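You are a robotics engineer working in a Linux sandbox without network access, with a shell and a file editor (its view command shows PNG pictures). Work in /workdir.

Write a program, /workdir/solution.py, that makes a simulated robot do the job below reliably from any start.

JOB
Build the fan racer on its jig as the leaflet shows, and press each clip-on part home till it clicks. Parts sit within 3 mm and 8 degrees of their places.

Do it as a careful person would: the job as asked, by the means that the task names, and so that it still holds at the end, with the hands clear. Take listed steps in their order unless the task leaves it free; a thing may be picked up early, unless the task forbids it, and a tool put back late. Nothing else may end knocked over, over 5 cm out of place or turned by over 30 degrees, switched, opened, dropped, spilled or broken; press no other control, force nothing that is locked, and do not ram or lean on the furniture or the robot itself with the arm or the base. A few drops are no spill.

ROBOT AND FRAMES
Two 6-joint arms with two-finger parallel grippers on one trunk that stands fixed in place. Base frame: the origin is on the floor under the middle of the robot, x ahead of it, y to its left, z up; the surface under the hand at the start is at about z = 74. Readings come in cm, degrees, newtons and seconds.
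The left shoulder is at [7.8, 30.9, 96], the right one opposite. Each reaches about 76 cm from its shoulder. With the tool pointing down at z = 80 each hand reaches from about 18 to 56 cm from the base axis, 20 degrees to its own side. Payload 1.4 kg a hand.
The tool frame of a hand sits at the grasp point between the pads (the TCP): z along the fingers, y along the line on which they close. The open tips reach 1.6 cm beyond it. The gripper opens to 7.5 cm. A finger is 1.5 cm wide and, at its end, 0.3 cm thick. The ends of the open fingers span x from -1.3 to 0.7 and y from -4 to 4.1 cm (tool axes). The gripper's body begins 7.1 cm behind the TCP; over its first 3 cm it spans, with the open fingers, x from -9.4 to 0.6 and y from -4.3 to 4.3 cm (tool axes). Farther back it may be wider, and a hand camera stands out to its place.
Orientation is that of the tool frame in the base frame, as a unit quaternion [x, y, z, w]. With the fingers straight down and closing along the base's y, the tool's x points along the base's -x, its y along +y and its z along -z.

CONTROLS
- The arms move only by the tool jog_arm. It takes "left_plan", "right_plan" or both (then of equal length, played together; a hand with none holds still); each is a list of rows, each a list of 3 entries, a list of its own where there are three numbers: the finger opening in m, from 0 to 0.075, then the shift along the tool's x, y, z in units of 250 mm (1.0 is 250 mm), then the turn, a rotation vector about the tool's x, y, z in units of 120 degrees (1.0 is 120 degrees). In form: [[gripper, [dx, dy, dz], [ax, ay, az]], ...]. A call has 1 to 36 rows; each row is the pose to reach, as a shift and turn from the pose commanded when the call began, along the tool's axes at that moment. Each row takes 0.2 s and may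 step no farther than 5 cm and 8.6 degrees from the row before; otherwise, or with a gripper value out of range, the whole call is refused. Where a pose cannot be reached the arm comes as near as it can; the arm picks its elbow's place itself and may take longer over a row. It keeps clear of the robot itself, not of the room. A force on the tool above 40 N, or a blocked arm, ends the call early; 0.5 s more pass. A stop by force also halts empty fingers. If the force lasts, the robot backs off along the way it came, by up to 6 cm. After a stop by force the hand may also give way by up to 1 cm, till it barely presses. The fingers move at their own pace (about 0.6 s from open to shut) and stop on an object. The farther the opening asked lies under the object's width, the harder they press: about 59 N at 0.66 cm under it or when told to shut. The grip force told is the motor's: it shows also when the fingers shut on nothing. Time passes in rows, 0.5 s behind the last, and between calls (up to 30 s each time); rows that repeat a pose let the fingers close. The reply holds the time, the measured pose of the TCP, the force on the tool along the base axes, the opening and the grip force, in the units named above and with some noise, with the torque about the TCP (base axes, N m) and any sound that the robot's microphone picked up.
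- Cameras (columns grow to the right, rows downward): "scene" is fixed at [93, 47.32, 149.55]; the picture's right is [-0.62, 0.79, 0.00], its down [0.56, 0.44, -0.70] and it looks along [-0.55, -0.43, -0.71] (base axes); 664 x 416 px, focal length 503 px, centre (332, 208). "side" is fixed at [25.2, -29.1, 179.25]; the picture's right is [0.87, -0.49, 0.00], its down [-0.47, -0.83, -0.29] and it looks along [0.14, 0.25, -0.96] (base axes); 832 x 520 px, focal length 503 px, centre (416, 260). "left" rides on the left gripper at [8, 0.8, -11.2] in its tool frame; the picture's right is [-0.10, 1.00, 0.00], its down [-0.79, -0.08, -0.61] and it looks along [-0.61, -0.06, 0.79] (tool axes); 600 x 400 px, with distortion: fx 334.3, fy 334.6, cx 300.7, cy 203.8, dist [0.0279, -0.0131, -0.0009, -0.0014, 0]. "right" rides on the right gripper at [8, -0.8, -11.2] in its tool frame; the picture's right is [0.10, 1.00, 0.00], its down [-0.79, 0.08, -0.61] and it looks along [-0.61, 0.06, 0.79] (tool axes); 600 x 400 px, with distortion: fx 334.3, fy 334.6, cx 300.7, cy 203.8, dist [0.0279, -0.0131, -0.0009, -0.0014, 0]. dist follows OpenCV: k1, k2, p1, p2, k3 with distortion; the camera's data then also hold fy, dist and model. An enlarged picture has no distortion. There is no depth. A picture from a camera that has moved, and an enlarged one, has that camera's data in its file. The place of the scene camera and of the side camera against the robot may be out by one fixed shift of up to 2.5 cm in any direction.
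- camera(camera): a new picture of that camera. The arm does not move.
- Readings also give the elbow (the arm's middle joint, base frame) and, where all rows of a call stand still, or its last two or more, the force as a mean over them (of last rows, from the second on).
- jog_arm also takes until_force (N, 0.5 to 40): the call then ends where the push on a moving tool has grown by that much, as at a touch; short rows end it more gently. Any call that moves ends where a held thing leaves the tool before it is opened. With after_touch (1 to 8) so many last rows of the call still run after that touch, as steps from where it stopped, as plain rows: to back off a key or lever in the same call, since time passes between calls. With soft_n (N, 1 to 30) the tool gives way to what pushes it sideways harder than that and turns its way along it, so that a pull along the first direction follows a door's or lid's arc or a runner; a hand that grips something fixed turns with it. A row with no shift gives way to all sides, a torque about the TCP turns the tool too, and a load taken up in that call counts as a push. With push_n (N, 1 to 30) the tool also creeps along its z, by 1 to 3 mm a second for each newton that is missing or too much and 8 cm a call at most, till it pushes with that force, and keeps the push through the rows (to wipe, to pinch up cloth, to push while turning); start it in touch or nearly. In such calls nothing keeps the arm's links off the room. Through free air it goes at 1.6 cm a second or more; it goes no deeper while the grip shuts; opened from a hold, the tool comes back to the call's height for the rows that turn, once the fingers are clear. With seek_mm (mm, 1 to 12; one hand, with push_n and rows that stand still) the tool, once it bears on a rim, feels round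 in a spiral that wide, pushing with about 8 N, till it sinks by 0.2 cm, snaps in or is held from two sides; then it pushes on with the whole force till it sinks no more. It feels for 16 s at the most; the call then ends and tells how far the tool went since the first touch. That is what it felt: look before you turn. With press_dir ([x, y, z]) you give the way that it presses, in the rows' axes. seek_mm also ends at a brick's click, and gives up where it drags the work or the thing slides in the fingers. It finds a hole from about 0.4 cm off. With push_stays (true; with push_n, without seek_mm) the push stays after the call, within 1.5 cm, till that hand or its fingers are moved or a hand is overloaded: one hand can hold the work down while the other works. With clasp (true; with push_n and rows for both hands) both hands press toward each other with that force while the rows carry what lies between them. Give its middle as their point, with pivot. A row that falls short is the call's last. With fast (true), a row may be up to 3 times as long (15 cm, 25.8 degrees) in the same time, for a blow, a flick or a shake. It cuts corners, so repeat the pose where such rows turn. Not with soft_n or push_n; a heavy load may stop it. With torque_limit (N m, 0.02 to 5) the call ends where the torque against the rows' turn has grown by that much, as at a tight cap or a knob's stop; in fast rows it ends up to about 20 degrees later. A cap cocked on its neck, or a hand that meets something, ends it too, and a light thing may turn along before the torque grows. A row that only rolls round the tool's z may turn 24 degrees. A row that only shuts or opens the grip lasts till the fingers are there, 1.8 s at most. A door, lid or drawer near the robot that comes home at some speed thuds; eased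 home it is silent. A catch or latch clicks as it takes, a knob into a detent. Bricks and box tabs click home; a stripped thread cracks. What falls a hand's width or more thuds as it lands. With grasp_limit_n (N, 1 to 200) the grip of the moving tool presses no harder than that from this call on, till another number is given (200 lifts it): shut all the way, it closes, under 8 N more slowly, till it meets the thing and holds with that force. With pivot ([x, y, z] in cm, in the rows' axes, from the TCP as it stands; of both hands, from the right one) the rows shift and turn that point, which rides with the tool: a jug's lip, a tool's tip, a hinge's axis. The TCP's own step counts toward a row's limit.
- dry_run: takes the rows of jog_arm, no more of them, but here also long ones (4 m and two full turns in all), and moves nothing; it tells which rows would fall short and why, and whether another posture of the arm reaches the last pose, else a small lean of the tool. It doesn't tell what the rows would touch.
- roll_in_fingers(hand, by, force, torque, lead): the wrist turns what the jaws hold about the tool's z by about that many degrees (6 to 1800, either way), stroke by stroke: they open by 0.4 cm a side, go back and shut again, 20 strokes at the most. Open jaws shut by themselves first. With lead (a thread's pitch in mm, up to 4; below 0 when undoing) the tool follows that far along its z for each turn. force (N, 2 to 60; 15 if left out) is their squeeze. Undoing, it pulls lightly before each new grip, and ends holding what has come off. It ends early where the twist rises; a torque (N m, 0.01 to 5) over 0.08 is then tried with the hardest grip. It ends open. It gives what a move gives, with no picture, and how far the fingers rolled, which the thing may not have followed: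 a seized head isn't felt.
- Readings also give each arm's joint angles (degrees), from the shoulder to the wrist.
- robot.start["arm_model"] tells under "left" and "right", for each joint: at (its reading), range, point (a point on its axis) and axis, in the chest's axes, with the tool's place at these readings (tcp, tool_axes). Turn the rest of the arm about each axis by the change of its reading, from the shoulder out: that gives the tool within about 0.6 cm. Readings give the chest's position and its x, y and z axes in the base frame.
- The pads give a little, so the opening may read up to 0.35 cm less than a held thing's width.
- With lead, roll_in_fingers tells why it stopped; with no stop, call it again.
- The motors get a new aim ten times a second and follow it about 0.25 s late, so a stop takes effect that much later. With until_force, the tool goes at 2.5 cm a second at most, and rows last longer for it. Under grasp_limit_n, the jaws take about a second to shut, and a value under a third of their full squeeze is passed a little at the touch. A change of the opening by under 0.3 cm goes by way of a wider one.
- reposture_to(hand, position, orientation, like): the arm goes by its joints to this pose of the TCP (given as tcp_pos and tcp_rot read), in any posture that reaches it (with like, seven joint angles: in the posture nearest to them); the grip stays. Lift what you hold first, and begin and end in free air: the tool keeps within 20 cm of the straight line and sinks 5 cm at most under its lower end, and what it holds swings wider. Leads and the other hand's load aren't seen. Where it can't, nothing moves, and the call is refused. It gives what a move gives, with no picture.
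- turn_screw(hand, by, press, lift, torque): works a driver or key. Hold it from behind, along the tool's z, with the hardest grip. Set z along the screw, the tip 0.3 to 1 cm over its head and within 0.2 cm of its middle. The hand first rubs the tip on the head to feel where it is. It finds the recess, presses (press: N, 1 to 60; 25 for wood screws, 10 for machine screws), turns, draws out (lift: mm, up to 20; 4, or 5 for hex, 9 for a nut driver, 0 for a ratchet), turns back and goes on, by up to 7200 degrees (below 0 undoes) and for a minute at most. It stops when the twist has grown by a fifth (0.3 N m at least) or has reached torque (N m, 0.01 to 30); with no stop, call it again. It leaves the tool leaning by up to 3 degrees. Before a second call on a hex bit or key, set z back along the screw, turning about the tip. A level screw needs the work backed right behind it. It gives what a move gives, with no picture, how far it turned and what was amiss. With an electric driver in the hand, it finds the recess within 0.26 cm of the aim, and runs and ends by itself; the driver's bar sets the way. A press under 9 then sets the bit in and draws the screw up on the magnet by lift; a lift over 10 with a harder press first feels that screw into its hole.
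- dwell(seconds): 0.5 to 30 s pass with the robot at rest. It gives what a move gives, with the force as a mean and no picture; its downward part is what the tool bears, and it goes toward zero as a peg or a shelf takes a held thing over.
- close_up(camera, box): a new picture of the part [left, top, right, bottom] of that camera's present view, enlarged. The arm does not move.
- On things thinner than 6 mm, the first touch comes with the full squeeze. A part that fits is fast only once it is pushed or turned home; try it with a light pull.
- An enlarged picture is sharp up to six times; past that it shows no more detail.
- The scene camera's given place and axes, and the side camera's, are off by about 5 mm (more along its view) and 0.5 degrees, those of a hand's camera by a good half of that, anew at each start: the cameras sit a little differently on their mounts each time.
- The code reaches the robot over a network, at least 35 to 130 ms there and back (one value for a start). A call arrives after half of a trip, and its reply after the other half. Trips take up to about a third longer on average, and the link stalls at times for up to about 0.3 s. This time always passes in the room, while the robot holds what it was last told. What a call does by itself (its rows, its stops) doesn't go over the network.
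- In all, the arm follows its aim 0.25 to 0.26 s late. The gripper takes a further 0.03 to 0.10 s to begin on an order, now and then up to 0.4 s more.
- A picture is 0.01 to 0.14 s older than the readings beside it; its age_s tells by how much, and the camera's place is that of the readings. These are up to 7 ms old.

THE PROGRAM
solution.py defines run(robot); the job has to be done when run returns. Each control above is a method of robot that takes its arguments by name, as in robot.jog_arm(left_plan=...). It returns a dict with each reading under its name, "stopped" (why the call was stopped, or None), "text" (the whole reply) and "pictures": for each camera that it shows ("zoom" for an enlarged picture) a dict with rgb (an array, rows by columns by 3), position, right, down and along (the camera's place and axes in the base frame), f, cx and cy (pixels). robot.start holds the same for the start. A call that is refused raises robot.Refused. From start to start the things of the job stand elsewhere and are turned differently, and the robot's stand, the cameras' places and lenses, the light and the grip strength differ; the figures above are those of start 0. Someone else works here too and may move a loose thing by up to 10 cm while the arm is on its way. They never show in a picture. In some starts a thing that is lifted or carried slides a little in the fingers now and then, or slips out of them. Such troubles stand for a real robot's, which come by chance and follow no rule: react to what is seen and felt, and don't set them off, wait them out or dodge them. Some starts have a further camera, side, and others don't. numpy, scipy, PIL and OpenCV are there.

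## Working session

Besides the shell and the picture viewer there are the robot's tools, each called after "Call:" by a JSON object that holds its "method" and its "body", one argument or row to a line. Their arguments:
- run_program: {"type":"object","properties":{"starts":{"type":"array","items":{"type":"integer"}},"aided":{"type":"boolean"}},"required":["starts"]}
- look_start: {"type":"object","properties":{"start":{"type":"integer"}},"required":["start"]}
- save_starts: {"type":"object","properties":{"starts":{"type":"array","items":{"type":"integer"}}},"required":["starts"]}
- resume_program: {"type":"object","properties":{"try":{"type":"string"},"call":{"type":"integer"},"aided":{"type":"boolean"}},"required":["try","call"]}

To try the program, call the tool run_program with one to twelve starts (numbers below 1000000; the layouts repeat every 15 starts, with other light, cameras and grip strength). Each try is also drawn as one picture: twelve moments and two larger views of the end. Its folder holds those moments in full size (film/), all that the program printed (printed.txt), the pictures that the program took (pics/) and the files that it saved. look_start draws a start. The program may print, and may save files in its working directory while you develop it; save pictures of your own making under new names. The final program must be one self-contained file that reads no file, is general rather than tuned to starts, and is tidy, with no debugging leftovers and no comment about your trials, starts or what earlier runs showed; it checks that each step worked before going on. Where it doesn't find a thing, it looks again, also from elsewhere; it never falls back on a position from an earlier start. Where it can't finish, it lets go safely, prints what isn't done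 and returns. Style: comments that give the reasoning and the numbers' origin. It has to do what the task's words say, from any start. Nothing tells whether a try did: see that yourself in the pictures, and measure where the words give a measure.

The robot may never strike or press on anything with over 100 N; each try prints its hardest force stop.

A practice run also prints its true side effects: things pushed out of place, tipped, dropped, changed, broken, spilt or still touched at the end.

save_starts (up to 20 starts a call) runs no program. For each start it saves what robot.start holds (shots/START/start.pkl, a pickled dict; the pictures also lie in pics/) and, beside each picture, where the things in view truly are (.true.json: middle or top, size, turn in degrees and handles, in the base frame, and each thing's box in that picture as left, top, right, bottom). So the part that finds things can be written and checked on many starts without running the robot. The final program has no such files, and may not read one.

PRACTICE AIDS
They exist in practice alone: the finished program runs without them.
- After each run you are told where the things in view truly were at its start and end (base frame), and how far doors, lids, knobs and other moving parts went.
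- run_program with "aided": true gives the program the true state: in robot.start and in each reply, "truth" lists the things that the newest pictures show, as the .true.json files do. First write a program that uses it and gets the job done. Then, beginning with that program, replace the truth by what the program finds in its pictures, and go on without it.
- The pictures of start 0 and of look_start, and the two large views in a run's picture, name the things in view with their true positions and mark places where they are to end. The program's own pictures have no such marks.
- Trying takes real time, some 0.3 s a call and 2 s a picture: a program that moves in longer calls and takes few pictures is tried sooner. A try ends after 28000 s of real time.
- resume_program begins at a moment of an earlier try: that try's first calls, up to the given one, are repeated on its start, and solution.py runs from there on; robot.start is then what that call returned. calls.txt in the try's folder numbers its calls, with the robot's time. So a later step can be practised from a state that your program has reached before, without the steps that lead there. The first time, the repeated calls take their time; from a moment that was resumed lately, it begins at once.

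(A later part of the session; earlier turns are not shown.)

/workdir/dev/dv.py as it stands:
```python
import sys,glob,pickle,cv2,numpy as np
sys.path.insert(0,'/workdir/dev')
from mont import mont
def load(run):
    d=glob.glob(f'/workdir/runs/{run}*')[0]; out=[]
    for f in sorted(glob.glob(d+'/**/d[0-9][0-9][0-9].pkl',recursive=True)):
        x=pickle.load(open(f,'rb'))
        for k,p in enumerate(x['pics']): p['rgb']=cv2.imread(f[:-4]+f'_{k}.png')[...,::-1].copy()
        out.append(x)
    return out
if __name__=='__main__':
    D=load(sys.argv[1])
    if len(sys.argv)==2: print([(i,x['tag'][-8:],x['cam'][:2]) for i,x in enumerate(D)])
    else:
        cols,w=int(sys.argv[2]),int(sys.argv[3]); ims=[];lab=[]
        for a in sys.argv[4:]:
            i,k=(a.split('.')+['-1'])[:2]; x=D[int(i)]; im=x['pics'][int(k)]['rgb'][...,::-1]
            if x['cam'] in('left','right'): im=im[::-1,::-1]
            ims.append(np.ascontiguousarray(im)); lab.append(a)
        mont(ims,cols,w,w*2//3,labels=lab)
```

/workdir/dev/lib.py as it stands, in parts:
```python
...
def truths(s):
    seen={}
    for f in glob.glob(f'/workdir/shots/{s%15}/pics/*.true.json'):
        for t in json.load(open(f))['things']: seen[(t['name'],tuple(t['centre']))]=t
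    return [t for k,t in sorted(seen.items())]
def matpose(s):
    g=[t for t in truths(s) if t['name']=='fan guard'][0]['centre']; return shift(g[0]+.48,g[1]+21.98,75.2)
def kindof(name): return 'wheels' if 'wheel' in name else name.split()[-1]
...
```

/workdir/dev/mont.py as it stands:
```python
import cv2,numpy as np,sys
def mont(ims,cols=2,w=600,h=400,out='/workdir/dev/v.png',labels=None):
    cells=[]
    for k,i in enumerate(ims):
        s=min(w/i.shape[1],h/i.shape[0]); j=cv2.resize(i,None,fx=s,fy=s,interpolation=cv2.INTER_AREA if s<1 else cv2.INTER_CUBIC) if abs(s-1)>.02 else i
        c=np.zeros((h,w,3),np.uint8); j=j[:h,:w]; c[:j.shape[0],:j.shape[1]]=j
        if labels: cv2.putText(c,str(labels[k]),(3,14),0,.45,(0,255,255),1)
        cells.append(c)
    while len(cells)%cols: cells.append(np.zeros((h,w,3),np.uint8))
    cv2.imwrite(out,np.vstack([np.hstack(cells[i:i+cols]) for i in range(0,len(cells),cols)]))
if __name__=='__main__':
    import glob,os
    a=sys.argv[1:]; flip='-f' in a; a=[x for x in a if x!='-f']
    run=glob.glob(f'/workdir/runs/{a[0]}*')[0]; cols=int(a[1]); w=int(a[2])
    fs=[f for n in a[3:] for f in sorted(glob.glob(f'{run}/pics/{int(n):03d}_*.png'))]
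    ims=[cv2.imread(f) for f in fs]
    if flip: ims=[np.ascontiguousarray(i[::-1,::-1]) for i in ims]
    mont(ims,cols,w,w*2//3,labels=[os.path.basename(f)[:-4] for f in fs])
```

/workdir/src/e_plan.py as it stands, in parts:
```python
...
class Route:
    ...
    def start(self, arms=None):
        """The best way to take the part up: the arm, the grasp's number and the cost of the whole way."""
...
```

```bash
cd /workdir; cat src/g_bench.py src/h_job.py
```

```text
# ---------------------------------------------------------------------------------------------
# The bench: what is where, and how the hands look and move about on it.
# ---------------------------------------------------------------------------------------------
class Trouble(Exception):
    """A step didn't work; the part has to be looked for again."""


class Part(Thing):
    def __init__(self, kind, T):
        super().__init__(SHAPES[kind], T, 0)
        self.kind, self.seated = kind, False
        corners = corners_of(self.pieces)
        self.middle = (corners.min(0) + corners.max(0)) / 2
        self.radius = norm(corners - self.middle, axis=1).max()
        self.hull = corners[ConvexHull(corners).vertices]

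    @property
    def centre(self):
        return apply(self.node.T, self.middle)


def tool_axes(heading, tilt, roll=0):
    """The tool pointing down, leant outward by tilt along a heading, and rolled."""
    return turn(EZ, heading) @ turn(EY, 180 - tilt) @ turn(EZ, roll)


def hand_model(opening):
    """What the hand hides from its own camera."""
    return fingers_model(opening, HIDDEN, 0.1) + [box((-9.4, 0.7), (-4.8, 4.8), (-11, -6.9), HIDDEN, trust=0)]


class Bench:
    def __init__(self, robot):
        self.robot, self.arms = robot, [Arm(robot, side) for side in SIDES]
        self.rng, self.tints, self.parts = np.random.default_rng(0), {}, []
        self.held = self.hold = None

    def lay_out(self, mat):
        self.mat, self.car = mat, mat @ CHASSIS_ON_MAT
        self.fixed = [Thing(MAT_SHAPE, mat, lines=MAT_LINES), Thing(CHASSIS_SHAPE, self.car)]

    def space(self, without=None):
        solids = [(t.pieces, t.node.T) for t in self.fixed + self.parts if t not in (without, self.held)]
        farthest = apply(without.node.T, without.hull)[:, 0].max() if without else 0
        return Space(solids, self.mat, max(self.mat[0, 3] + 19, farthest + 1))

    # ---- looking

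    def picture(self, camera, view=None, point=None, radius=0):
        """A camera's whole picture, or the part of a view of it that lies within radius of a point."""
        height, width = self.robot.start["pictures"][camera]["rgb"].shape[:2]
        size = np.array([width, height])
        middle, half = size / 2, size / 2
        if view is not None:
            half = half * np.clip(radius * view.f / norm(point - view.eye.T[:3, 3]) / half[1], 1 / 6, 1)
            middle = np.clip(view.pixels(point), half, size - half)
        return self.robot.close_up(camera=camera, box=[int(v) for v in np.r_[middle - half, middle + half]])["pictures"]["zoom"]

    def hand_view(self, arm):
        """A picture of a hand's camera, with the camera placed on the mat; None if the mat isn't made out."""
        picture = self.picture(arm.side)
        arm.note_pose(camera_pose(picture) @ inv(arm.eye_read))
        arm.flex.unsettle(0.04)
        self.tints[arm.side] = mat_tint(picture["rgb"], self.tints.get(arm.side, (0, 0)))
        view = View(picture, None, self.tints[arm.side], (hand_model(arm.width), inv(arm.eye)))
        for again in range(3):
            view.slopes = arm.flex.slopes(arm.joints, arm.slack, arm.eye[:3, 3])
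            view.eye = Node(arm.tool @ arm.eye, spread=view.slopes @ arm.flex.spread @ view.slopes.T)
            if self.held:
                self.held.node = Node(view.eye.T @ self.hold)
            at_point = arm.flex.slopes(arm.joints, arm.slack, 6 * EZ)[3:]
            doubt, things = np.sqrt(np.trace(at_point @ arm.flex.spread @ at_point.T)), self.fixed + self.parts
            if doubt > 0.7 or again:
                align_roughly(view, things, self.rng)
            fit = Fit([view], things, (1.2, 0.7, 0.4, 0.2) if doubt > 0.3 or again else (0.5, 0.25))
            if self.locked(fit):
                return view
            arm.flex.unsettle(0.3)
        return None

    def locked(self, fit):
        """Whether the mat's lines or the chassis were found where they belong. A fit that has gone astray gets under 0.1."""
        (lines, line_count), (edges, edge_count) = fit.support(printed=True), fit.support(self.fixed[1])
        return (lines > 0.2 and line_count > 15) or (edges > 0.25 and edge_count > 30)

    def look(self, arm, part=None, belief=None):
        """Learns where the hand is, and measures a part in a closer picture: a loose one from a belief (a
        node), the held one from the spread of its pose in the hand. Returns how well the part's edges fit."""
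        view = self.hand_view(arm)
        if view is None:
            raise Trouble(f"the {arm.side} camera doesn't make out the mat")
        support = 1.0
        if part:
            tie, weight = None, part.weight
            if part is self.held:
                part.node = Node(view.eye.T @ self.hold, 100, 100)
                tie = Tie(view.eye, part.node, self.hold, belief)
            else:
                part.node = belief
            closer = View(self.picture(arm.side, view, part.centre, part.radius + 0.8), view.eye, view.tint[:2], view.hand)
            part.weight, things = 1.0, self.fixed + self.parts
            fit = Fit([view, closer], things, (0.4, 0.2, 0.1, 0.06), tie)
            support, part.weight = fit.support(part)[0], weight
            self.watch(fit, [view, closer], part)
            if tie:
                self.hold = inv(view.eye.T) @ part.node.T
            part.node = Node(part.node.T)
        else:
            self.watch(Fit([view], self.fixed + self.parts, (0.12,)), [view], None)
        arm.flex.learn(view.slopes, view.eye)
        self.view = view
        return support

    def watch(self, fit, views, part):
        pass

    def calibrate(self, arm):
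        """Looks at the chassis from two postures, and finds the open fingers in the picture, which tells how
        the camera sits on its mount."""
        side = SIDES[arm.side]
        for ahead, tilt, roll in ((-6, 12, 0), (-5, 28, 25 * side)):
            self.travel(arm, moved(tool_axes(-10 * side, tilt, roll), self.car[:3, 3] + (ahead - tilt / 6, 8 * side, 13)))
            self.look(arm)
        view = View(self.picture(arm.side), Node(self.view.eye.T), self.tints[arm.side])
        fingers = Thing(fingers_model(arm.width, BLACK), Node(view.eye.T @ inv(arm.eye), 0.25, 0.3))
        fit = Fit([view], self.fixed + self.parts + [fingers], (0.6, 0.35, 0.2, 0.1, 0.06), spacing=4)
        self.watch(fit, [view], fingers)
        if fit.support(fingers)[0] > 0.3:
            before, arm.eye = arm.eye, inv(fingers.node.T) @ view.eye.T
            arm.flex.values[36:] = gap(arm.flex.mounts()[1] @ before @ inv(arm.eye), np.eye(4))
        return fit.support(fingers)[0]

    # ---- moving

    def travel(self, arm, goal, space=None):
        """Swings an arm to a pose by its joints, drawn up and in as far as it takes to pass 2 cm clear of everything."""
        space, start, end = space or self.space(), arm.angles, arm.flex.angles(goal)
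        load = apply(arm.eye @ self.hold, self.held.hull) if self.held else np.zeros((0, 3))
        ramp, best = np.linspace(0, 1, 40)[:, None], None
        for up, fold in ((0, 0), (4, 3), (8, 4), (8, 12), (14, 8), (14, 20), (22, 15), (22, 30), (32, 30), (32, 50)):
            raised = [np.clip(a + (0, -up, fold, (up - fold) / 2, 0, 0), np.minimum(LOWEST, a), np.maximum(HIGHEST, a)) for a in (start, end)]
            corners = [start, *raised, end]
            way = np.vstack([a + (b - a) * ramp[::step] for a, b, step in zip(corners, corners[1:], (3, 1, 3))])
            tools = arm.flex.tool(way)
            carried = load @ tools[:, :3, :3].swapaxes(1, 2) + tools[:, None, :3, 3]
            points = np.concatenate([*gripper_points(tools, np.full(len(tools), max(arm.opening, arm.width)), 0), carried], 1)
            steps = np.array([apart(a, b) for a, b in zip(tools, tools[1:])])
            rows = np.r_[0, np.cumsum((steps / (4.2, 7.4)).max(1) + 1e-9)]
            wide, near = space.clearance(points, 6), space.clearance(points, 4)
            wanted = np.minimum(np.minimum(wide[0] + rows, wide[-1] + rows[-1] - rows), 1.0)
            wrists = tools[:, :3, 3] - tools[:, :3, :3] @ WRIST_TO_TCP - shoulder_of(arm.side)
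            short = max((wanted - wide).max(), 3 * (min(near[0], near[-1], 0.5) - near).max(), 17 - norm(wrists[:, :2], axis=1).min())
            if best is None or short < best[0]:
                best = short, way, rows
            if short < 0.2:
                break
        _, way, rows = best
        marks = np.r_[np.linspace(0, max(rows[-1] - 0.4, 0), int(rows[-1]) + 2)[1:], rows[-1]]
        self.check(arm.follow(np.array([np.interp(marks, rows, joint) for joint in way.T]).T, rest=1))

    def check(self, reply):
        if reply["stopped"]:
            raise Trouble(f"the arm was stopped: {reply['stopped']}")

    def park(self, arm):
        side = SIDES[arm.side]
        goal = moved(tool_axes(30 * side, 10), (29, 44 * side, 101))
        if norm(arm.tool[:3, 3] - goal[:3, 3]) > 8:
            self.travel(arm, goal)

# ---------------------------------------------------------------------------------------------
# The job
# ---------------------------------------------------------------------------------------------
def spread_of(degrees, cm, axes=np.eye(3)):
    both = np.kron(np.eye(2), axes)
    return both @ np.diag(np.r_[rad(np.ones(3) * degrees), np.ones(3) * cm] ** 2) @ both.T


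class Job(Bench):
    def lying(self, part, cm, degrees):
        """The belief that a part lies about where it was seen; if that is flat, it has the height of what is under it."""
        T = part.node.T
        lowest = apply(T, part.hull)[:, 2].min()
        flat = np.abs(T[2, :3]).max() > 0.998 and min(abs(lowest - MAT_Z), abs(lowest - TABLE_Z)) < 0.15
        return Node(T, spread=spread_of((0.3, 0.3, degrees), (cm, cm, 0.02)) if flat else spread_of(degrees, cm))

    def take(self, part, route):
        arm, number, cost = route.start()
        if not np.isfinite(cost):
            raise Trouble("no grasp is within reach")
        g = route.grasps
        tool, width = g.tool[number], g.width[number]
        _, alike, room = (a.item() for a in route.stances(arm, part.node.T[None], tool[None], width, True))
        part.node = Node(part.node.T @ route.kind.alike[alike])
        print(f"take {part.kind} {arm.side} cost {cost:.1f} w {width:.2f} room {room} weak {g.weakness[number]:.1f} tilt {deg(np.arccos(-(part.node.T @ tool)[2, 2])):.0f}")
        for other in self.arms:
            if other is not arm:
                self.park(other)
        stance = lambda back: part.node.T @ tool @ shift(0, 0, -back)
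        arm.opening = min(width + 2 * (0.3 + max(room - 0.2, 0)), WIDEST)
        self.travel(arm, stance(6.5))
        s1 = self.look(arm, part, self.lying(part, 0.3, 5))
        self.check(arm.move(stance(2.5)))
        s2 = self.look(arm, part, self.lying(part, 0.15, 2))
        self.check(arm.move(stance(0), 1.0))
        off = arm.settle(stance(0), -stance(0)[:3, 2], 0.12)
        self.check(arm.grip(width - 0.8))
        arm.flex.unsettle(0.1)
        T = part.node.T
        s3 = self.look(arm, part, Node(T, spread=spread_of(2.5, (0.12, 0.12, 0.05))))
        self.held, self.hold = part, inv(self.view.eye.T) @ part.node.T
        print(f"  sup {s1:.2f} {s2:.2f} {s3:.2f} off {off:.2f} width {arm.width} F {arm.reply[arm.side + '_grasp_force']} moved", np.round(apart(T, part.node.T), 2), "in hand", self.show(gap(tool, inv(arm.eye @ self.hold))))
        if abs(arm.width - width + 0.15) > 0.45:
            raise Trouble("missed")
        self.check(arm.move(moved(arm.tool, 4 * EZ)))
        return arm, number

    def show(self, g):
        return "%.1f,%.1f,%.1f° %.2f,%.2f,%.2f" % (*deg(g[:3]), *g[3:])

    def look_held(self, arm):
        before = self.hold
        support = self.look(arm, self.held, spread_of(1.0, 0.06))
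        return support, apart(before, self.hold)

    def bring(self, arm, goal, lead):
        part = self.held
        stance = lambda up: goal @ shift(0, 0, up) @ inv(arm.eye @ self.hold)
        self.travel(arm, stance(4.0))
        s1 = self.look_held(arm)
        self.check(arm.move(stance(lead + 0.5)))
        s2 = self.look_held(arm)
        foot = (arm.eye @ self.hold)[:3, 3]
        self.check(arm.move(stance(lead + 0.25)))
        for _ in range(3):
            off = arm.settle(stance(lead + 0.25), goal[:3, 2], 0.06, foot)
            self.look_held(arm)
            miss = gap(inv(goal) @ part.node.T, np.eye(4))
            print(f"  over: off {off:.2f} seen", self.show(miss))
            if norm(miss[3:5]) < 0.1:
                break
        print("  held", np.round([s1[0], *s1[1], s2[0], *s2[1]], 2))

    def let_go(self, arm, width, room):
        part = self.held
        part.node, self.held = Node(arm.tool @ arm.eye @ self.hold), None
        arm.grip(width + 2 * (0.15 + max(room - 0.2, 0)))
        self.check(arm.move(arm.tool @ shift(0, 0, -5)))

    def set_down(self, arm, goal, width, room):
        part = self.held
        stance = lambda up: moved(goal, up * EZ) @ inv(arm.eye @ self.hold)
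        self.travel(arm, stance(3.5))
        self.look_held(arm)
        self.check(arm.move(stance(-0.1), 1.0))
        self.let_go(arm, width, room)
        part.node = Node(moved(goal, 0 * EZ))
        s = self.look(arm, part, self.lying(part, 0.3, 5))
        print(f"  set down {s:.2f}", self.show(gap(part.node.T, goal)))
```

```bash
cd /workdir; cat dev/dbg.py dev/x7.py dev/lib.py dev/mk.sh dev/w.py; ls runs; du -sh runs
```

```text
import pickle,traceback,re
np.set_printoptions(suppress=True,precision=2,linewidth=170)
def draw(view,fit,part=None):
    im=np.ascontiguousarray(np.clip(view.rgb[...,::-1],0,255).astype(np.uint8))
    for m in (fit.marks if fit else []):
        if m.view is view:
            px=view.pixels(apply(m.thing.node.T,m.points))
            for p,a in zip(px,m.agreed):
                c=(0,255,0) if a>.4 else (0,255,255) if a>.1 else (0,0,255)
                cv2.circle(im,tuple(int(v) for v in np.round((p-.5)*8)),5,c,-1,cv2.LINE_AA,3)
    return np.ascontiguousarray(im[::-1,::-1]) if view.hand is not None else im
SHOT=[0]
def _watch(self,fit,views,part):
    SHOT[0]+=1
    for k,v in enumerate(views): cv2.imwrite(f'w{SHOT[0]:03d}_{k}.jpg',draw(v,fit),[cv2.IMWRITE_JPEG_QUALITY,88])
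Bench.watch=_watch
def extra(r):
    return ' | '.join(l for l in r['text'].split('\n') if not re.match(r'(left|right)[_ ]|chest|time',l))
def kindof(name): return 'wheels' if 'wheel' in name else name.split()[-1]
def seed(job,robot):
    seen={}
    for t in robot.start['truth']: seen[t['name'],tuple(np.round(t['centre']))]=t
    g=[t for t in seen.values() if t['name']=='fan guard'][0]['centre']; M=shift(g[0]+.48,g[1]+21.98,75.2); job.lay_out(M)
    for t in seen.values():
        k=kindof(t['name']); c=corners_of(SHAPES[k]); mid=(c.min(0)+c.max(0))/2
        T=shift(*t['centre'])@turn(EZ,t['yaw'])@shift(*-mid)
        if k!='wheels' and t['tilt']==0: T[2,3]=t['foot_top_z'][0]
        if k=='motor': T=M@MOTOR_ON_MAT
        if k=='propeller': T=M@PROPELLER_ON_MAT
        p=Part(k,T); p.flat=t['tilt']==0 or k=='motor'; job.parts.append(p)
_note=Arm.note
def _n(self,r):
    for l in r.get('text','').split('\n'):
        if l.startswith('heard'): print('   [%s t=%.0f]'%(l,r['time']))
    return _note(self,r)
Arm.note=_n
def outside(job,point,radius=5,cam='scene'):
    p=job.robot.start['pictures'][cam]; v=View(p,Node(camera_pose(p)))
    SHOT[0]+=1; cv2.imwrite(f'w{SHOT[0]:03d}_0.jpg',job.picture(cam,v,point,radius)['rgb'][...,2::-1]); return SHOT[0]
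def press_dir(arm,way):
    return (arm.aim[:3,:3].T@(arm.tool[:3,:3]@forward(arm.side,arm.joints)[0][:3,:3].T).T@way).tolist()
def put(job,kind,S,filt=None):
    part=[p for p in job.parts if p.kind==kind and not p.seated and p.flat][0]; seat=job.car@S
    for hop in range(3):
        route=Route(job.arms,job.space(part),job.mat,part,seat); g=route.grasps
        if filt:
            for a in job.arms: route.taking[a][~filt(g)]=np.inf
        arm,n=job.take(part,route)
        goal,final,room=route.goal(arm,inv(arm.eye@job.hold),g.width[n],g.touch[n],g.weakness[n])
        if final: break
        job.set_down(arm,goal,g.width[n],room)
    job.bring(arm,goal,KINDS[kind].lead); return part,arm,goal,g.width[n],room
def felt(job,arm,goal): return gap(inv(goal)@arm.tool@arm.eye@job.hold,np.eye(4))
def ramp(job,arm,goal,forces,way=(0,0,-1),at=(0,0,.4),extra=0):
    p0=arm.tool[:3,3]
    for F in forces:
        r=arm.push(F*(goal[:3,:3]@np.array(way,float)-extra*EZ),apply(goal,at)); f=goal[:3,:3].T@arm.force
        print(f'    F {F}',job.show(felt(job,arm,goal)),f.round(0))
        if job.held.kind in ('motor','clamp','propeller'):
            keep=arm.flex.values.copy(),arm.flex.spread.copy(); arm.flex.unsettle(.3)
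            s=job.look(arm,job.held,spread_of(2,.12)); print('      seen',round(s,2),job.show(gap(inv(goal)@job.held.node.T,np.eye(4))),SHOT[0]); arm.flex.values,arm.flex.spread=keep
        if 'heard' in r['text'] or r['stopped'] or norm(arm.tool[:3,3]-p0)>1.5: return F
def seat(job,part,arm,goal,w,room,forces=(4,8,12,16,20),extra=0):
    lead=KINDS[part.kind].lead; st=lambda a,z: goal@shift(*a,z)@inv(arm.eye@job.hold)
    E=np.mgrid[-10:11,-10:11].reshape(2,-1).T*.05; odds=(1+(norm(E,axis=1)/.25)**2)**-3.; catch=lambda at,r,s: 1/(1+np.exp((norm(E-at,axis=-1)-r)/s)); a=np.zeros(2)
    for k in range(8):
        arm.move(st(a,-.1),.5); e=felt(job,arm,goal); print('  down',a,job.show(e))
        if e[5]<.55: break
        odds*=1-.85*catch(e[3:5],.15,.03); a=E[(catch(E[:,None],.15,.05)@odds).argmax()]
        arm.move(st(a,lead+.6))
        if k%2==0: job.look_held(arm)
        arm.move(st(a,lead+.25)); arm.settle(st(a,lead+.25),goal[:3,2],.06,(arm.eye@job.hold)[:3,3])
    F=ramp(job,arm,goal,forces,extra=extra); arm.push(np.zeros(3),goal[:3,3]); arm.flex.unsettle(.15)
    s=job.look(arm,part,spread_of(2,.12)); print('  pressed',F,round(s,2),job.show(gap(inv(goal)@part.node.T,np.eye(4))),SHOT[0])
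def finish(job,part,arm,goal,w,room):
    job.let_go(arm,w,room); part.seated=True
    s=job.look(arm,part,Node(part.node.T,.2,3)); print('  END',part.kind,round(s,2),job.show(gap(inv(goal)@part.node.T,np.eye(4))),'t',arm.reply['time'],'shot',SHOT[0])
def views(job,arm,parts,point):
    job.travel(arm,moved(tool_axes(0,40),point)@shift(-1,0,-7))
    for part,goal in parts:
        s=job.look(arm,part,Node(part.node.T,.2,3)); print('  view',part.kind,round(s,2),job.show(gap(inv(job.car)@part.node.T,np.eye(4))),SHOT[0])
def whole(job,k,**o):
    x=put(job,*STEPS[k],**o); seat(job,*x); finish(job,*x); return x
def aside(job,kind):
    part=[p for p in job.parts if p.kind==kind][0]
    route=Route(job.arms,job.space(part),job.mat,part,job.car@STEPS[-1][1]); g=route.grasps; arm,n=job.take(part,route)
    let_go,values,_=route.rests; tool=inv(arm.eye@job.hold)
    c,al,room=(a[:,0] for a in route.stances(arm,let_go,tool[None],g.width[n],False))
    c=c+np.minimum(values,100)+100*(apply(inv(job.mat),let_go[:,:3,3])[:,1]<-5); k=c.argmin()
    job.set_down(arm,let_go[k],g.width[n],room[k])
def run(robot):
    job=Job(robot); seed(job,robot)
    for arm in job.arms[::-1]: job.park(arm)
    arm=job.arms[1]; job.calibrate(arm); job.arms=[arm]
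    bat=[p for p in job.parts if p.kind=='battery'][0].centre; lay={42:8,35:9,32:2}.get(round(bat[0]),12); print('layout',lay)
    x=whole(job,10); x[0].node=Node(x[2])
    m=put(job,'motor',shift(0,0,.35)@STEPS[11][1],filt=lambda g:g.width<3); print('tip z',apply(inv(m[2])@arm.tool@arm.eye@job.hold@inv(job.hold)@inv(arm.eye),(0,0,0))*0+apply(inv(arm.eye@job.hold),(0,0,TIP)))
    seat(job,*m,forces=(5,12,20) if lay in (8,2) else (3,)); finish(job,*m)
    c=whole(job,12); views(job,arm,[(m[0],m[2]),(c[0],c[2])],m[2][:3,3])
    aside(job,'guard')
    S=inv(job.car)@m[0].node.T; R=aligning(EZ,S[:3,0]); p=put(job,'propeller',pose(R,apply(S,(2.5,0,0))))
    seat(job,*p,forces=(3,5,7,10,13),extra=.3); finish(job,*p); views(job,arm,[(m[0],m[2]),(p[0],p[2])],p[2][:3,3])
import os
os.environ['OMP_NUM_THREADS']=os.environ['OPENBLAS_NUM_THREADS']='1'
import sys,pickle,json,glob
sys.path.insert(0,'/workdir/dev')
for f in sorted(glob.glob('/workdir/src/*.py')): exec(compile(open(f).read(),f,'exec'))
from dv import load
from mont import mont
np.set_printoptions(suppress=True,precision=3,linewidth=170)
def meas(r,side): return pose(Rotation.from_quat(r[side+'_tcp_rot']).as_matrix(),r[side+'_tcp_pos'])
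def draw(view,fit,scale=1,flip=None,crop=None):
    im=np.clip(view.rgb[...,::-1],0,255).astype(np.uint8)
    if scale!=1: im=cv2.resize(im,None,fx=scale,fy=scale,interpolation=cv2.INTER_CUBIC)
    im=np.ascontiguousarray(im)
    for m in (fit.marks if fit else []):
        if m.view is view:
            px=view.pixels(apply(m.thing.node.T,m.points))*scale
            for p,a in zip(px,m.agreed):
                c=(0,255,0) if a>.4 else (0,255,255) if a>.1 else (0,0,255)
                cv2.circle(im,tuple(np.round((p-.5)*8).astype(int)),5 if scale<1.5 else 8,c,-1,cv2.LINE_AA,3)
    if crop is not None:
        c=(np.array(crop)*scale).astype(int); im=im[max(0,c[1]):c[3],max(0,c[0]):c[2]]
    if (view.hand is not None) if flip is None else flip: im=np.ascontiguousarray(im[::-1,::-1])
    return im
def truths(s):
    seen={}
    for f in glob.glob(f'/workdir/shots/{s%15}/pics/*.true.json'):
        for t in json.load(open(f))['things']: seen[(t['name'],tuple(t['centre']))]=t
    return [t for k,t in sorted(seen.items())]
def matpose(s):
    g=[t for t in truths(s) if t['name']=='fan guard'][0]['centre']; return shift(g[0]+.48,g[1]+21.98,75.2)
def kindof(name): return 'wheels' if 'wheel' in name else name.split()[-1]
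def tpose(t,M=None):
    k=kindof(t['name'])
    if k=='motor': return M@shift(10.0,-30.37,1.38)@turn(EZ,-90)
    if k=='propeller': return M@shift(.5,-30.47,1.0)@turn(EZ,-90)
    c=np.vstack([q.corners for q in SHAPES[k]]); mid=(c.min(0)+c.max(0))/2
    T=shift(*t['centre'])@turn(EZ,t['yaw'])@shift(*-mid)
    if k!='wheels' and t['tilt']==0: T[2,3]=t['foot_top_z'][0]
    return T
def oldfingers(w):
    L=[]
    for s in(-1,1):
        for prof in ([(1.6,-.6,.3),(-1.1,-3.4,.75)],[(-1.1,-3.4,.75),(-6.,-8.5,2.9),(-7.5,-9.4,2.9)]):
            L.append(Piece([(x,s*(w/2+y),z) for z,xb,t in prof for x in(xb,.65) for y in(0,t)],HIDDEN,.12,0))
    return L+[box((-9.4,.7),(-4.8,4.8),(-11,-6.9),HIDDEN,trust=0)]
def mkviews(x,cm=1.,degrees=4):
    cam=x['cam']; T=camera_pose(x['pics'][0]); eye=Node(T,cm,degrees); hand=None
    if cam in('left','right'): hand=(oldfingers(x['r'][cam+'_width']),inv(T)@meas(x['r'],cam))
    return [View(p,eye,hand=hand) for p in x['pics']]
def trueworld(s):
    M=matpose(s); th=[Thing(MAT_SHAPE,M,lines=MAT_LINES),Thing(CHASSIS_SHAPE,M@CHASSIS_ON_MAT)]
    for t in truths(s):
        k=kindof(t['name'])
        if t['tilt']==0 or k=='motor': th.append(Thing(SHAPES[k],tpose(t,M),.7))
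    return th
rng=np.random.default_rng(0)
def locate(V,th,fine=True):
    t=mat_tint(V[0].rgb)
    for v in V: v.tint=np.r_[t,0]
    align_roughly(V[0],th,rng); f=Fit(V[:1],th,(1.2,.7,.4,.25))
    if fine: f=Fit(V,th,(.25,.12,.08))
    return f
#!/bin/sh
cd /workdir; cat src/*.py "$@" > solution.py; python3 -m py_compile solution.py
import sys,glob,cv2
sys.path.insert(0,'/workdir/dev'); from mont import mont
a=sys.argv[1:]; d=glob.glob(f'/workdir/runs/{a[0]}*')[0]; cols,w=int(a[1]),int(a[2]); ims=[]
for x in a[3:]:
    n,k=(x.split('.')+['1'])[:2]; f=glob.glob(f'{d}/**/w{int(n):03d}_{k}.jpg',recursive=True) or glob.glob(f'{d}/**/w{int(n):03d}_0.jpg',recursive=True)
    ims.append(cv2.imread(f[0]))
mont(ims,cols,w,w*2//3,labels=a[3:])
002_start0
003_start0
004_start0
005_start0
006_start13
006_start8
007_start10
007_start2
007_start6
007_start8
008_start0
009_start0
009_start1
009_start2
010_start0
010_start1
011_start0
011_start1
012_start12
013_start2
013_start9
014_start10
014_start2
014_start5
014_start9
015_start8
015_start9
016_start17
016_start2
017_start12
017_start2
017_start8
017_start9
018_start12
018_start2
018_start8
018_start9
843M	runs
```

View /workdir/start0/pics/000_scene.png

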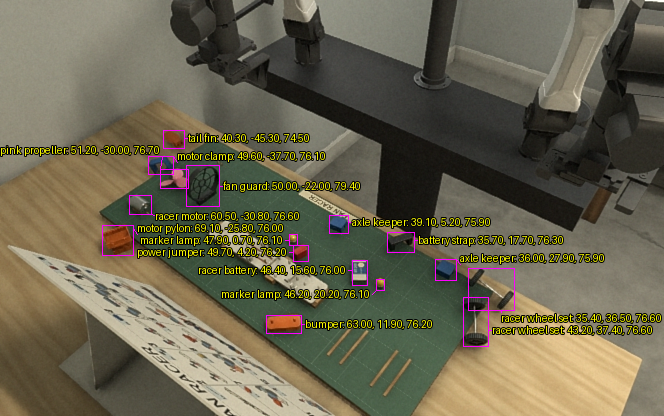

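View /workdir/dev/leaf1.png

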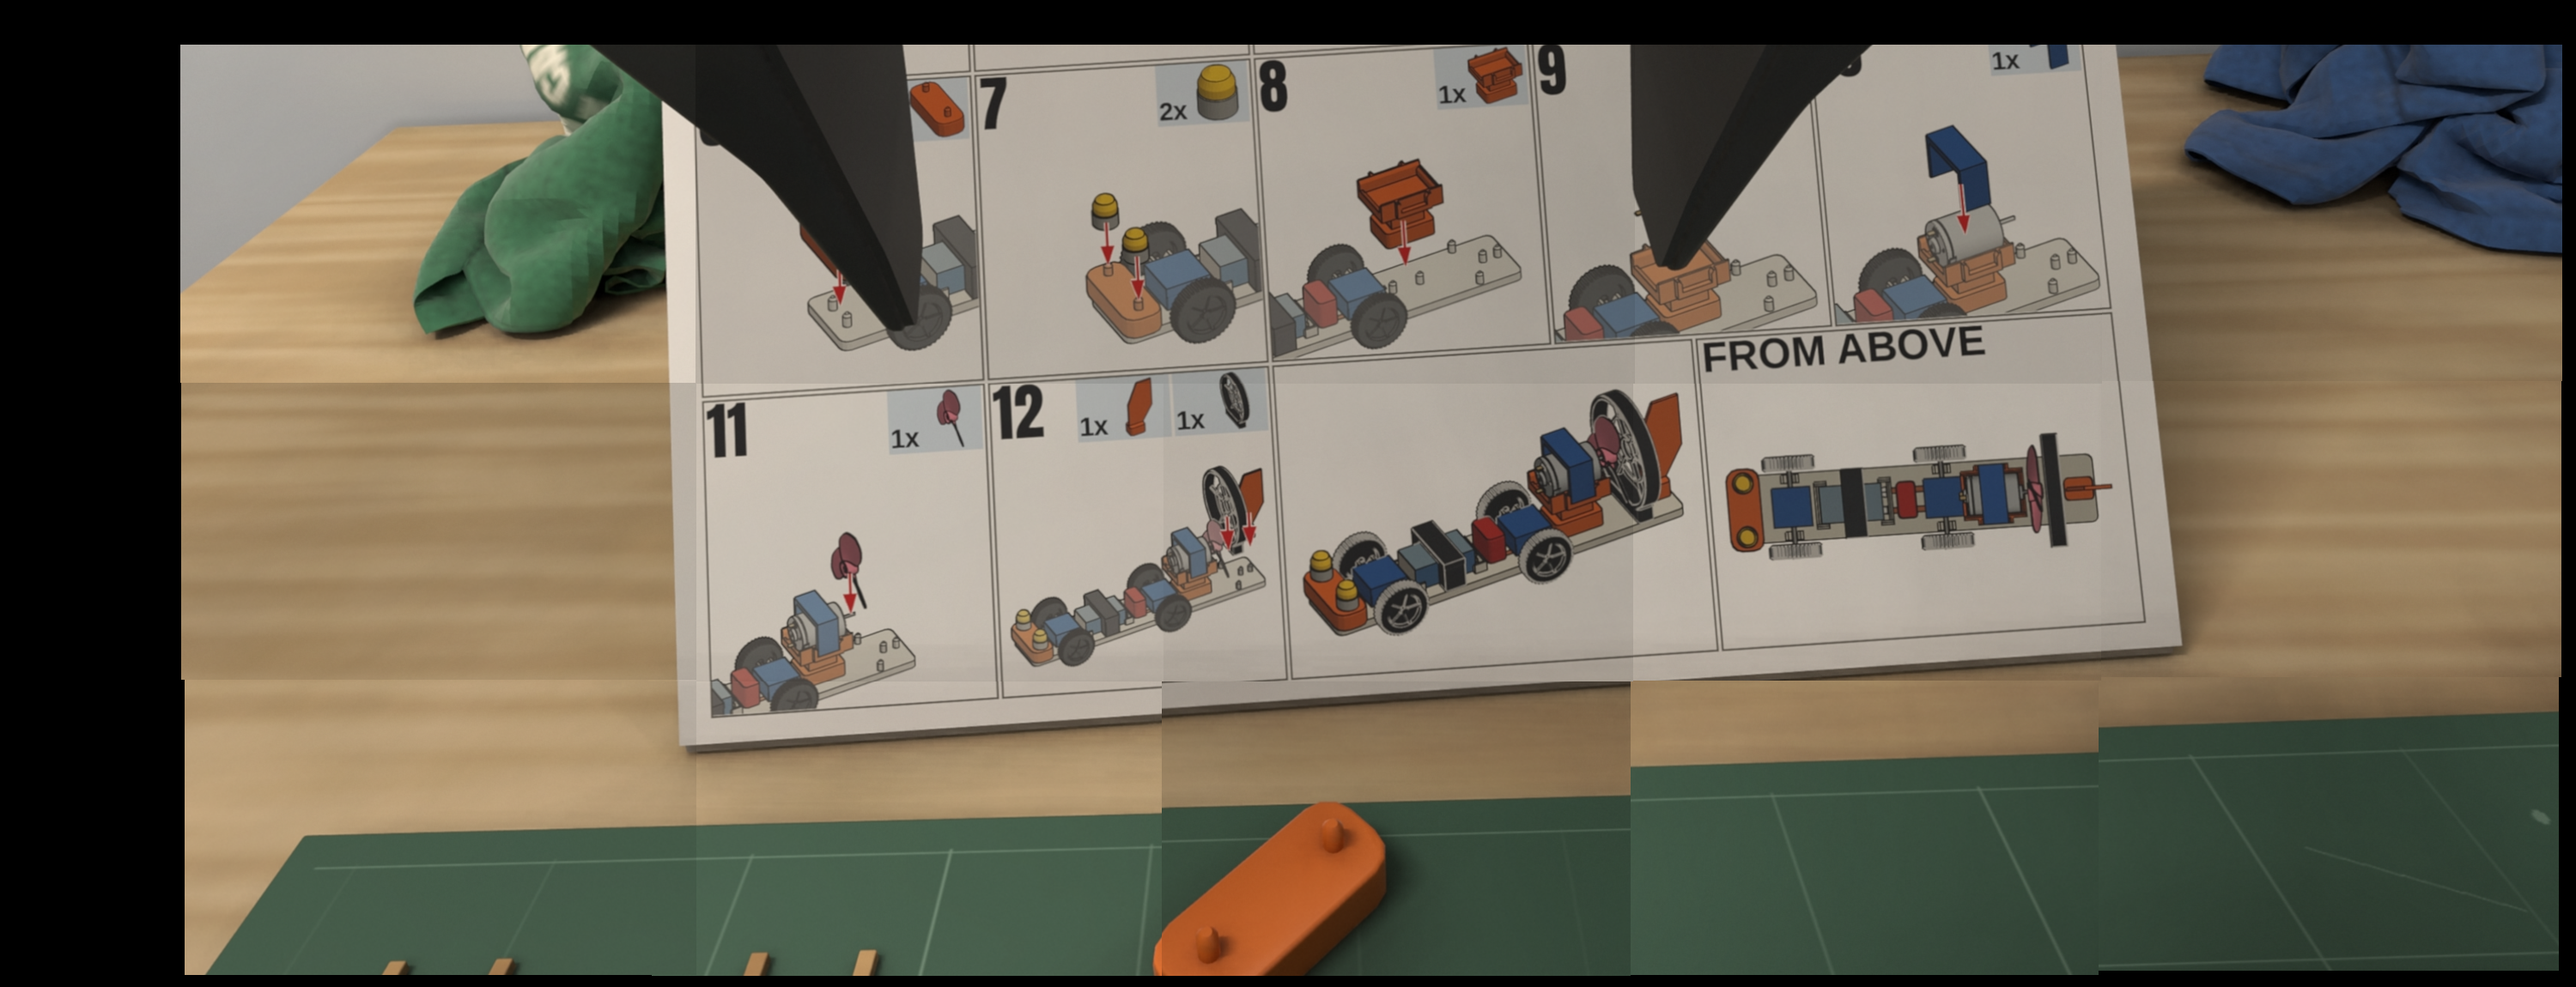

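```bash
cd /workdir; cat dev/truths.py; python3 - <<'E'
exec(open('dev/lib.py').read())
for s in range(15):
    M=matpose(s); print('L',s,'mat',M[:2,3].round(1), 'cams',list(pickle.load(open(f'shots/{s}/start.pkl','rb'))['pictures']))
    print('   '+'; '.join('%s(%.0f,%.0f,%.1f)%s'%(kindof(t['name'])[:4],t['centre'][0]-M[0,3],t['centre'][1]-M[1,3],t['foot_top_z'][0]-74,'' if t['tilt']==0 else ' T%d'%t['tilt']) for t in truths(s) if kindof(t['name']) not in('guard','motor','propeller')))
E
```

```text
import json,glob,collections
T=collections.defaultdict(list)
for s in range(15):
    seen={}
    for f in glob.glob(f'shots/{s}/pics/*.true.json'):
        for t in json.load(open(f))['things']:
            seen[(t['name'],tuple(t['centre']))]=t
    for k,t in sorted(seen.items()):
        T[t['name']].append((s,t))
for n,l in T.items():
    print(n, set(tuple(t['size']) for s,t in l))
    print('   '+' | '.join(f"{s}: {t['centre'][0]:.0f},{t['centre'][1]:.0f},{t['centre'][2]} y{t['yaw']:.0f} t{t['tilt']}" for s,t in l))
L 0 mat [50.5 -0. ] cams ['scene', 'right', 'left', 'side']
   keep(-14,28,1.2); keep(-11,5,1.2); stra(-15,18,1.2); bump(13,12,1.2); lamp(-4,20,1.2); lamp(-3,1,1.2); clam(-1,-38,0.0) T17; pylo(19,-26,0.0); jump(-1,4,1.2); batt(-4,16,1.2); whee(-15,37,0.0) T11; whee(-7,37,0.0) T11; fin(-10,-45,-0.7) T96
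L 1 mat [45.5 -5. ] cams ['scene', 'right', 'left', 'side']
   keep(-17,18,0.0) T26; keep(12,8,1.2); stra(-11,-27,1.2); bump(-3,7,1.2); lamp(-13,-4,1.2); lamp(14,31,1.2); clam(6,-16,1.2); pylo(-0,-39,-0.3) T20; jump(14,-16,1.2); batt(-13,-21,1.2); whee(-11,27,1.2); whee(-8,42,-0.7) T55; fin(-1,-12,1.2)
L 2 mat [45.5 -0. ] cams ['scene', 'right', 'left', 'side']
   keep(-7,30,1.2); keep(-2,32,1.2); stra(-2,5,1.2); bump(-18,16,0.0); lamp(-14,9,1.2); lamp(-1,38,0.0); clam(-13,-1,1.2); pylo(13,4,1.2); jump(12,-4,1.2); batt(-14,-19,1.2); whee(-7,40,0.0) T11; whee(8,38,0.0) T11; fin(15,-34,1.2)
L 3 mat [55.5 -0. ] cams ['scene', 'right', 'left', 'side']
   keep(-12,29,1.2); keep(-4,1,1.2); stra(-15,-8,0.0) T18; bump(0,39,0.0) T32; lamp(-17,31,0.0); lamp(11,35,1.2); clam(-17,-20,0.0) T17; pylo(5,-17,1.2); jump(14,2,1.2); batt(-15,-0,1.2); whee(-14,39,0.0) T11; whee(-5,16,1.2); fin(-9,-12,1.2)
L 4 mat [ 45.5 -10. ] cams ['scene', 'right', 'left', 'side']
   keep(-14,-2,1.2); keep(-6,21,1.2); stra(-4,15,1.2); bump(-6,9,1.2); lamp(10,13,1.2); lamp(11,39,0.0); clam(-13,-17,1.2); pylo(14,-8,1.2); jump(-10,-40,0.0) T90; batt(-8,-2,1.2); whee(-2,37,0.0) T11; whee(12,26,1.2); fin(-13,-32,1.2)
L 5 mat [50.5  5. ] cams ['scene', 'right', 'left', 'side']
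   keep(-18,17,0.0) T28; keep(-17,11,0.0) T31; stra(-6,-31,1.2); bump(-13,39,-0.1) T23; lamp(-2,-6,1.2); lamp(9,10,1.2); clam(-13,-9,1.2); pylo(-9,-22,1.2); jump(13,-11,1.2); batt(-2,15,1.2); whee(-6,4,1.2); whee(2,36,1.2); fin(17,-27,0.0)
L 6 mat [ 45.5 -10. ] cams ['scene', 'right', 'left', 'side']
   keep(-1,38,0.0) T32; keep(1,19,1.2); stra(14,-14,1.2); bump(-17,27,0.0) T22; lamp(-15,-11,1.2); lamp(15,1,1.2); clam(-2,-1,1.2); pylo(-16,-24,1.2); jump(-15,-31,1.2); batt(-17,2,-0.1) T25; whee(-10,40,0.0); whee(-8,32,1.2); fin(-8,1,1.2)
L 7 mat [50.5 -0. ] cams ['scene', 'right', 'left', 'side']
   keep(-9,15,1.2); keep(0,30,1.2); stra(-14,-1,1.2); bump(-7,29,1.2); lamp(7,16,1.2); lamp(13,27,1.2); clam(-17,-33,0.0) T17; pylo(-2,8,1.2); jump(-8,-39,0.0) T90; batt(-14,18,1.2); whee(-0,39,0.0) T11; whee(15,35,0.0) T11; fin(-2,-2,1.2)
L 8 mat [45.5 -0. ] cams ['scene', 'right', 'left', 'side']
   keep(-13,15,1.2); keep(-6,39,0.0) T20; stra(-10,-22,1.2); bump(2,38,0.0) T36; lamp(-5,27,1.2); lamp(13,17,1.2); clam(-5,-17,1.2); pylo(-12,-36,1.2); jump(-4,-7,1.2); batt(-3,9,1.2); whee(-15,33,0.0) T11; whee(12,11,1.2); fin(-13,-10,1.2)
L 9 mat [45.5 -5. ] cams ['scene', 'right', 'left', 'side']
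   keep(-17,37,0.0) T23; keep(14,-7,1.2); stra(-16,8,0.0) T18; bump(-15,16,1.2); lamp(8,26,1.2); lamp(12,34,1.2); clam(5,-15,1.2); pylo(13,-23,1.2); jump(-5,-27,1.2); batt(-11,-5,1.2); whee(2,39,0.0) T11; whee(13,13,1.2); fin(-15,-15,1.2)
L 10 mat [50.5  5. ] cams ['scene', 'right', 'left', 'side']
   keep(-14,-2,1.2); keep(-6,25,1.2); stra(-18,32,0.0) T90; bump(2,36,1.2); lamp(-14,11,1.2); lamp(14,-4,1.2); clam(14,3,1.2); pylo(-14,-16,1.2); jump(-18,-23,0.0) T90; batt(8,-19,1.2); whee(-4,40,-0.3) T16; whee(7,34,1.2); fin(-4,-39,0.0)
L 11 mat [ 55.5 -10. ] cams ['scene', 'right', 'left', 'side']
   keep(-15,21,1.2); keep(15,17,1.2); stra(-12,-2,1.2); bump(1,36,1.2); lamp(-1,1,1.2); lamp(11,18,1.2); clam(-16,-12,0.0) T17; pylo(-15,-35,1.2); jump(-12,10,1.2); batt(-9,36,1.2); whee(-6,21,1.2); whee(14,37,0.0) T11; fin(-6,3,1.2)
L 12 mat [45.5  5. ] cams ['scene', 'right', 'left', 'side']
   keep(-14,32,1.2); keep(0,36,1.2); stra(-4,16,1.2); bump(-18,23,0.0); lamp(12,17,1.2); lamp(15,29,1.2); clam(-6,-29,1.2); pylo(15,-34,1.2); jump(3,-39,0.0); batt(-17,-19,0.0) T23; whee(-9,4,1.2); whee(13,4,1.2); fin(-7,-36,1.2)
L 13 mat [45.5 -5. ] cams ['scene', 'right', 'left', 'side']
   keep(-9,34,1.2); keep(12,11,1.2); stra(-2,10,1.2); bump(-18,32,0.0); lamp(-2,32,1.2); lamp(18,25,0.0); clam(-10,-36,1.2); pylo(20,-24,-0.8) T74; jump(-14,20,1.2); batt(-1,26,1.2); whee(4,33,0.5) T28; whee(16,32,-0.2) T13; fin(-6,-17,1.2)
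L 14 mat [50.5 -5. ] cams ['scene', 'right', 'left', 'side']
   keep(-17,2,0.0) T33; keep(-2,34,1.2); stra(-3,3,1.2); bump(6,40,0.0); lamp(13,1,1.2); lamp(15,10,1.2); clam(-13,-31,1.2); pylo(14,-39,-0.2) T23; jump(-9,23,1.2); batt(-11,14,1.2); whee(-9,35,1.2); whee(12,19,1.2); fin(-10,-37,1.2)
```

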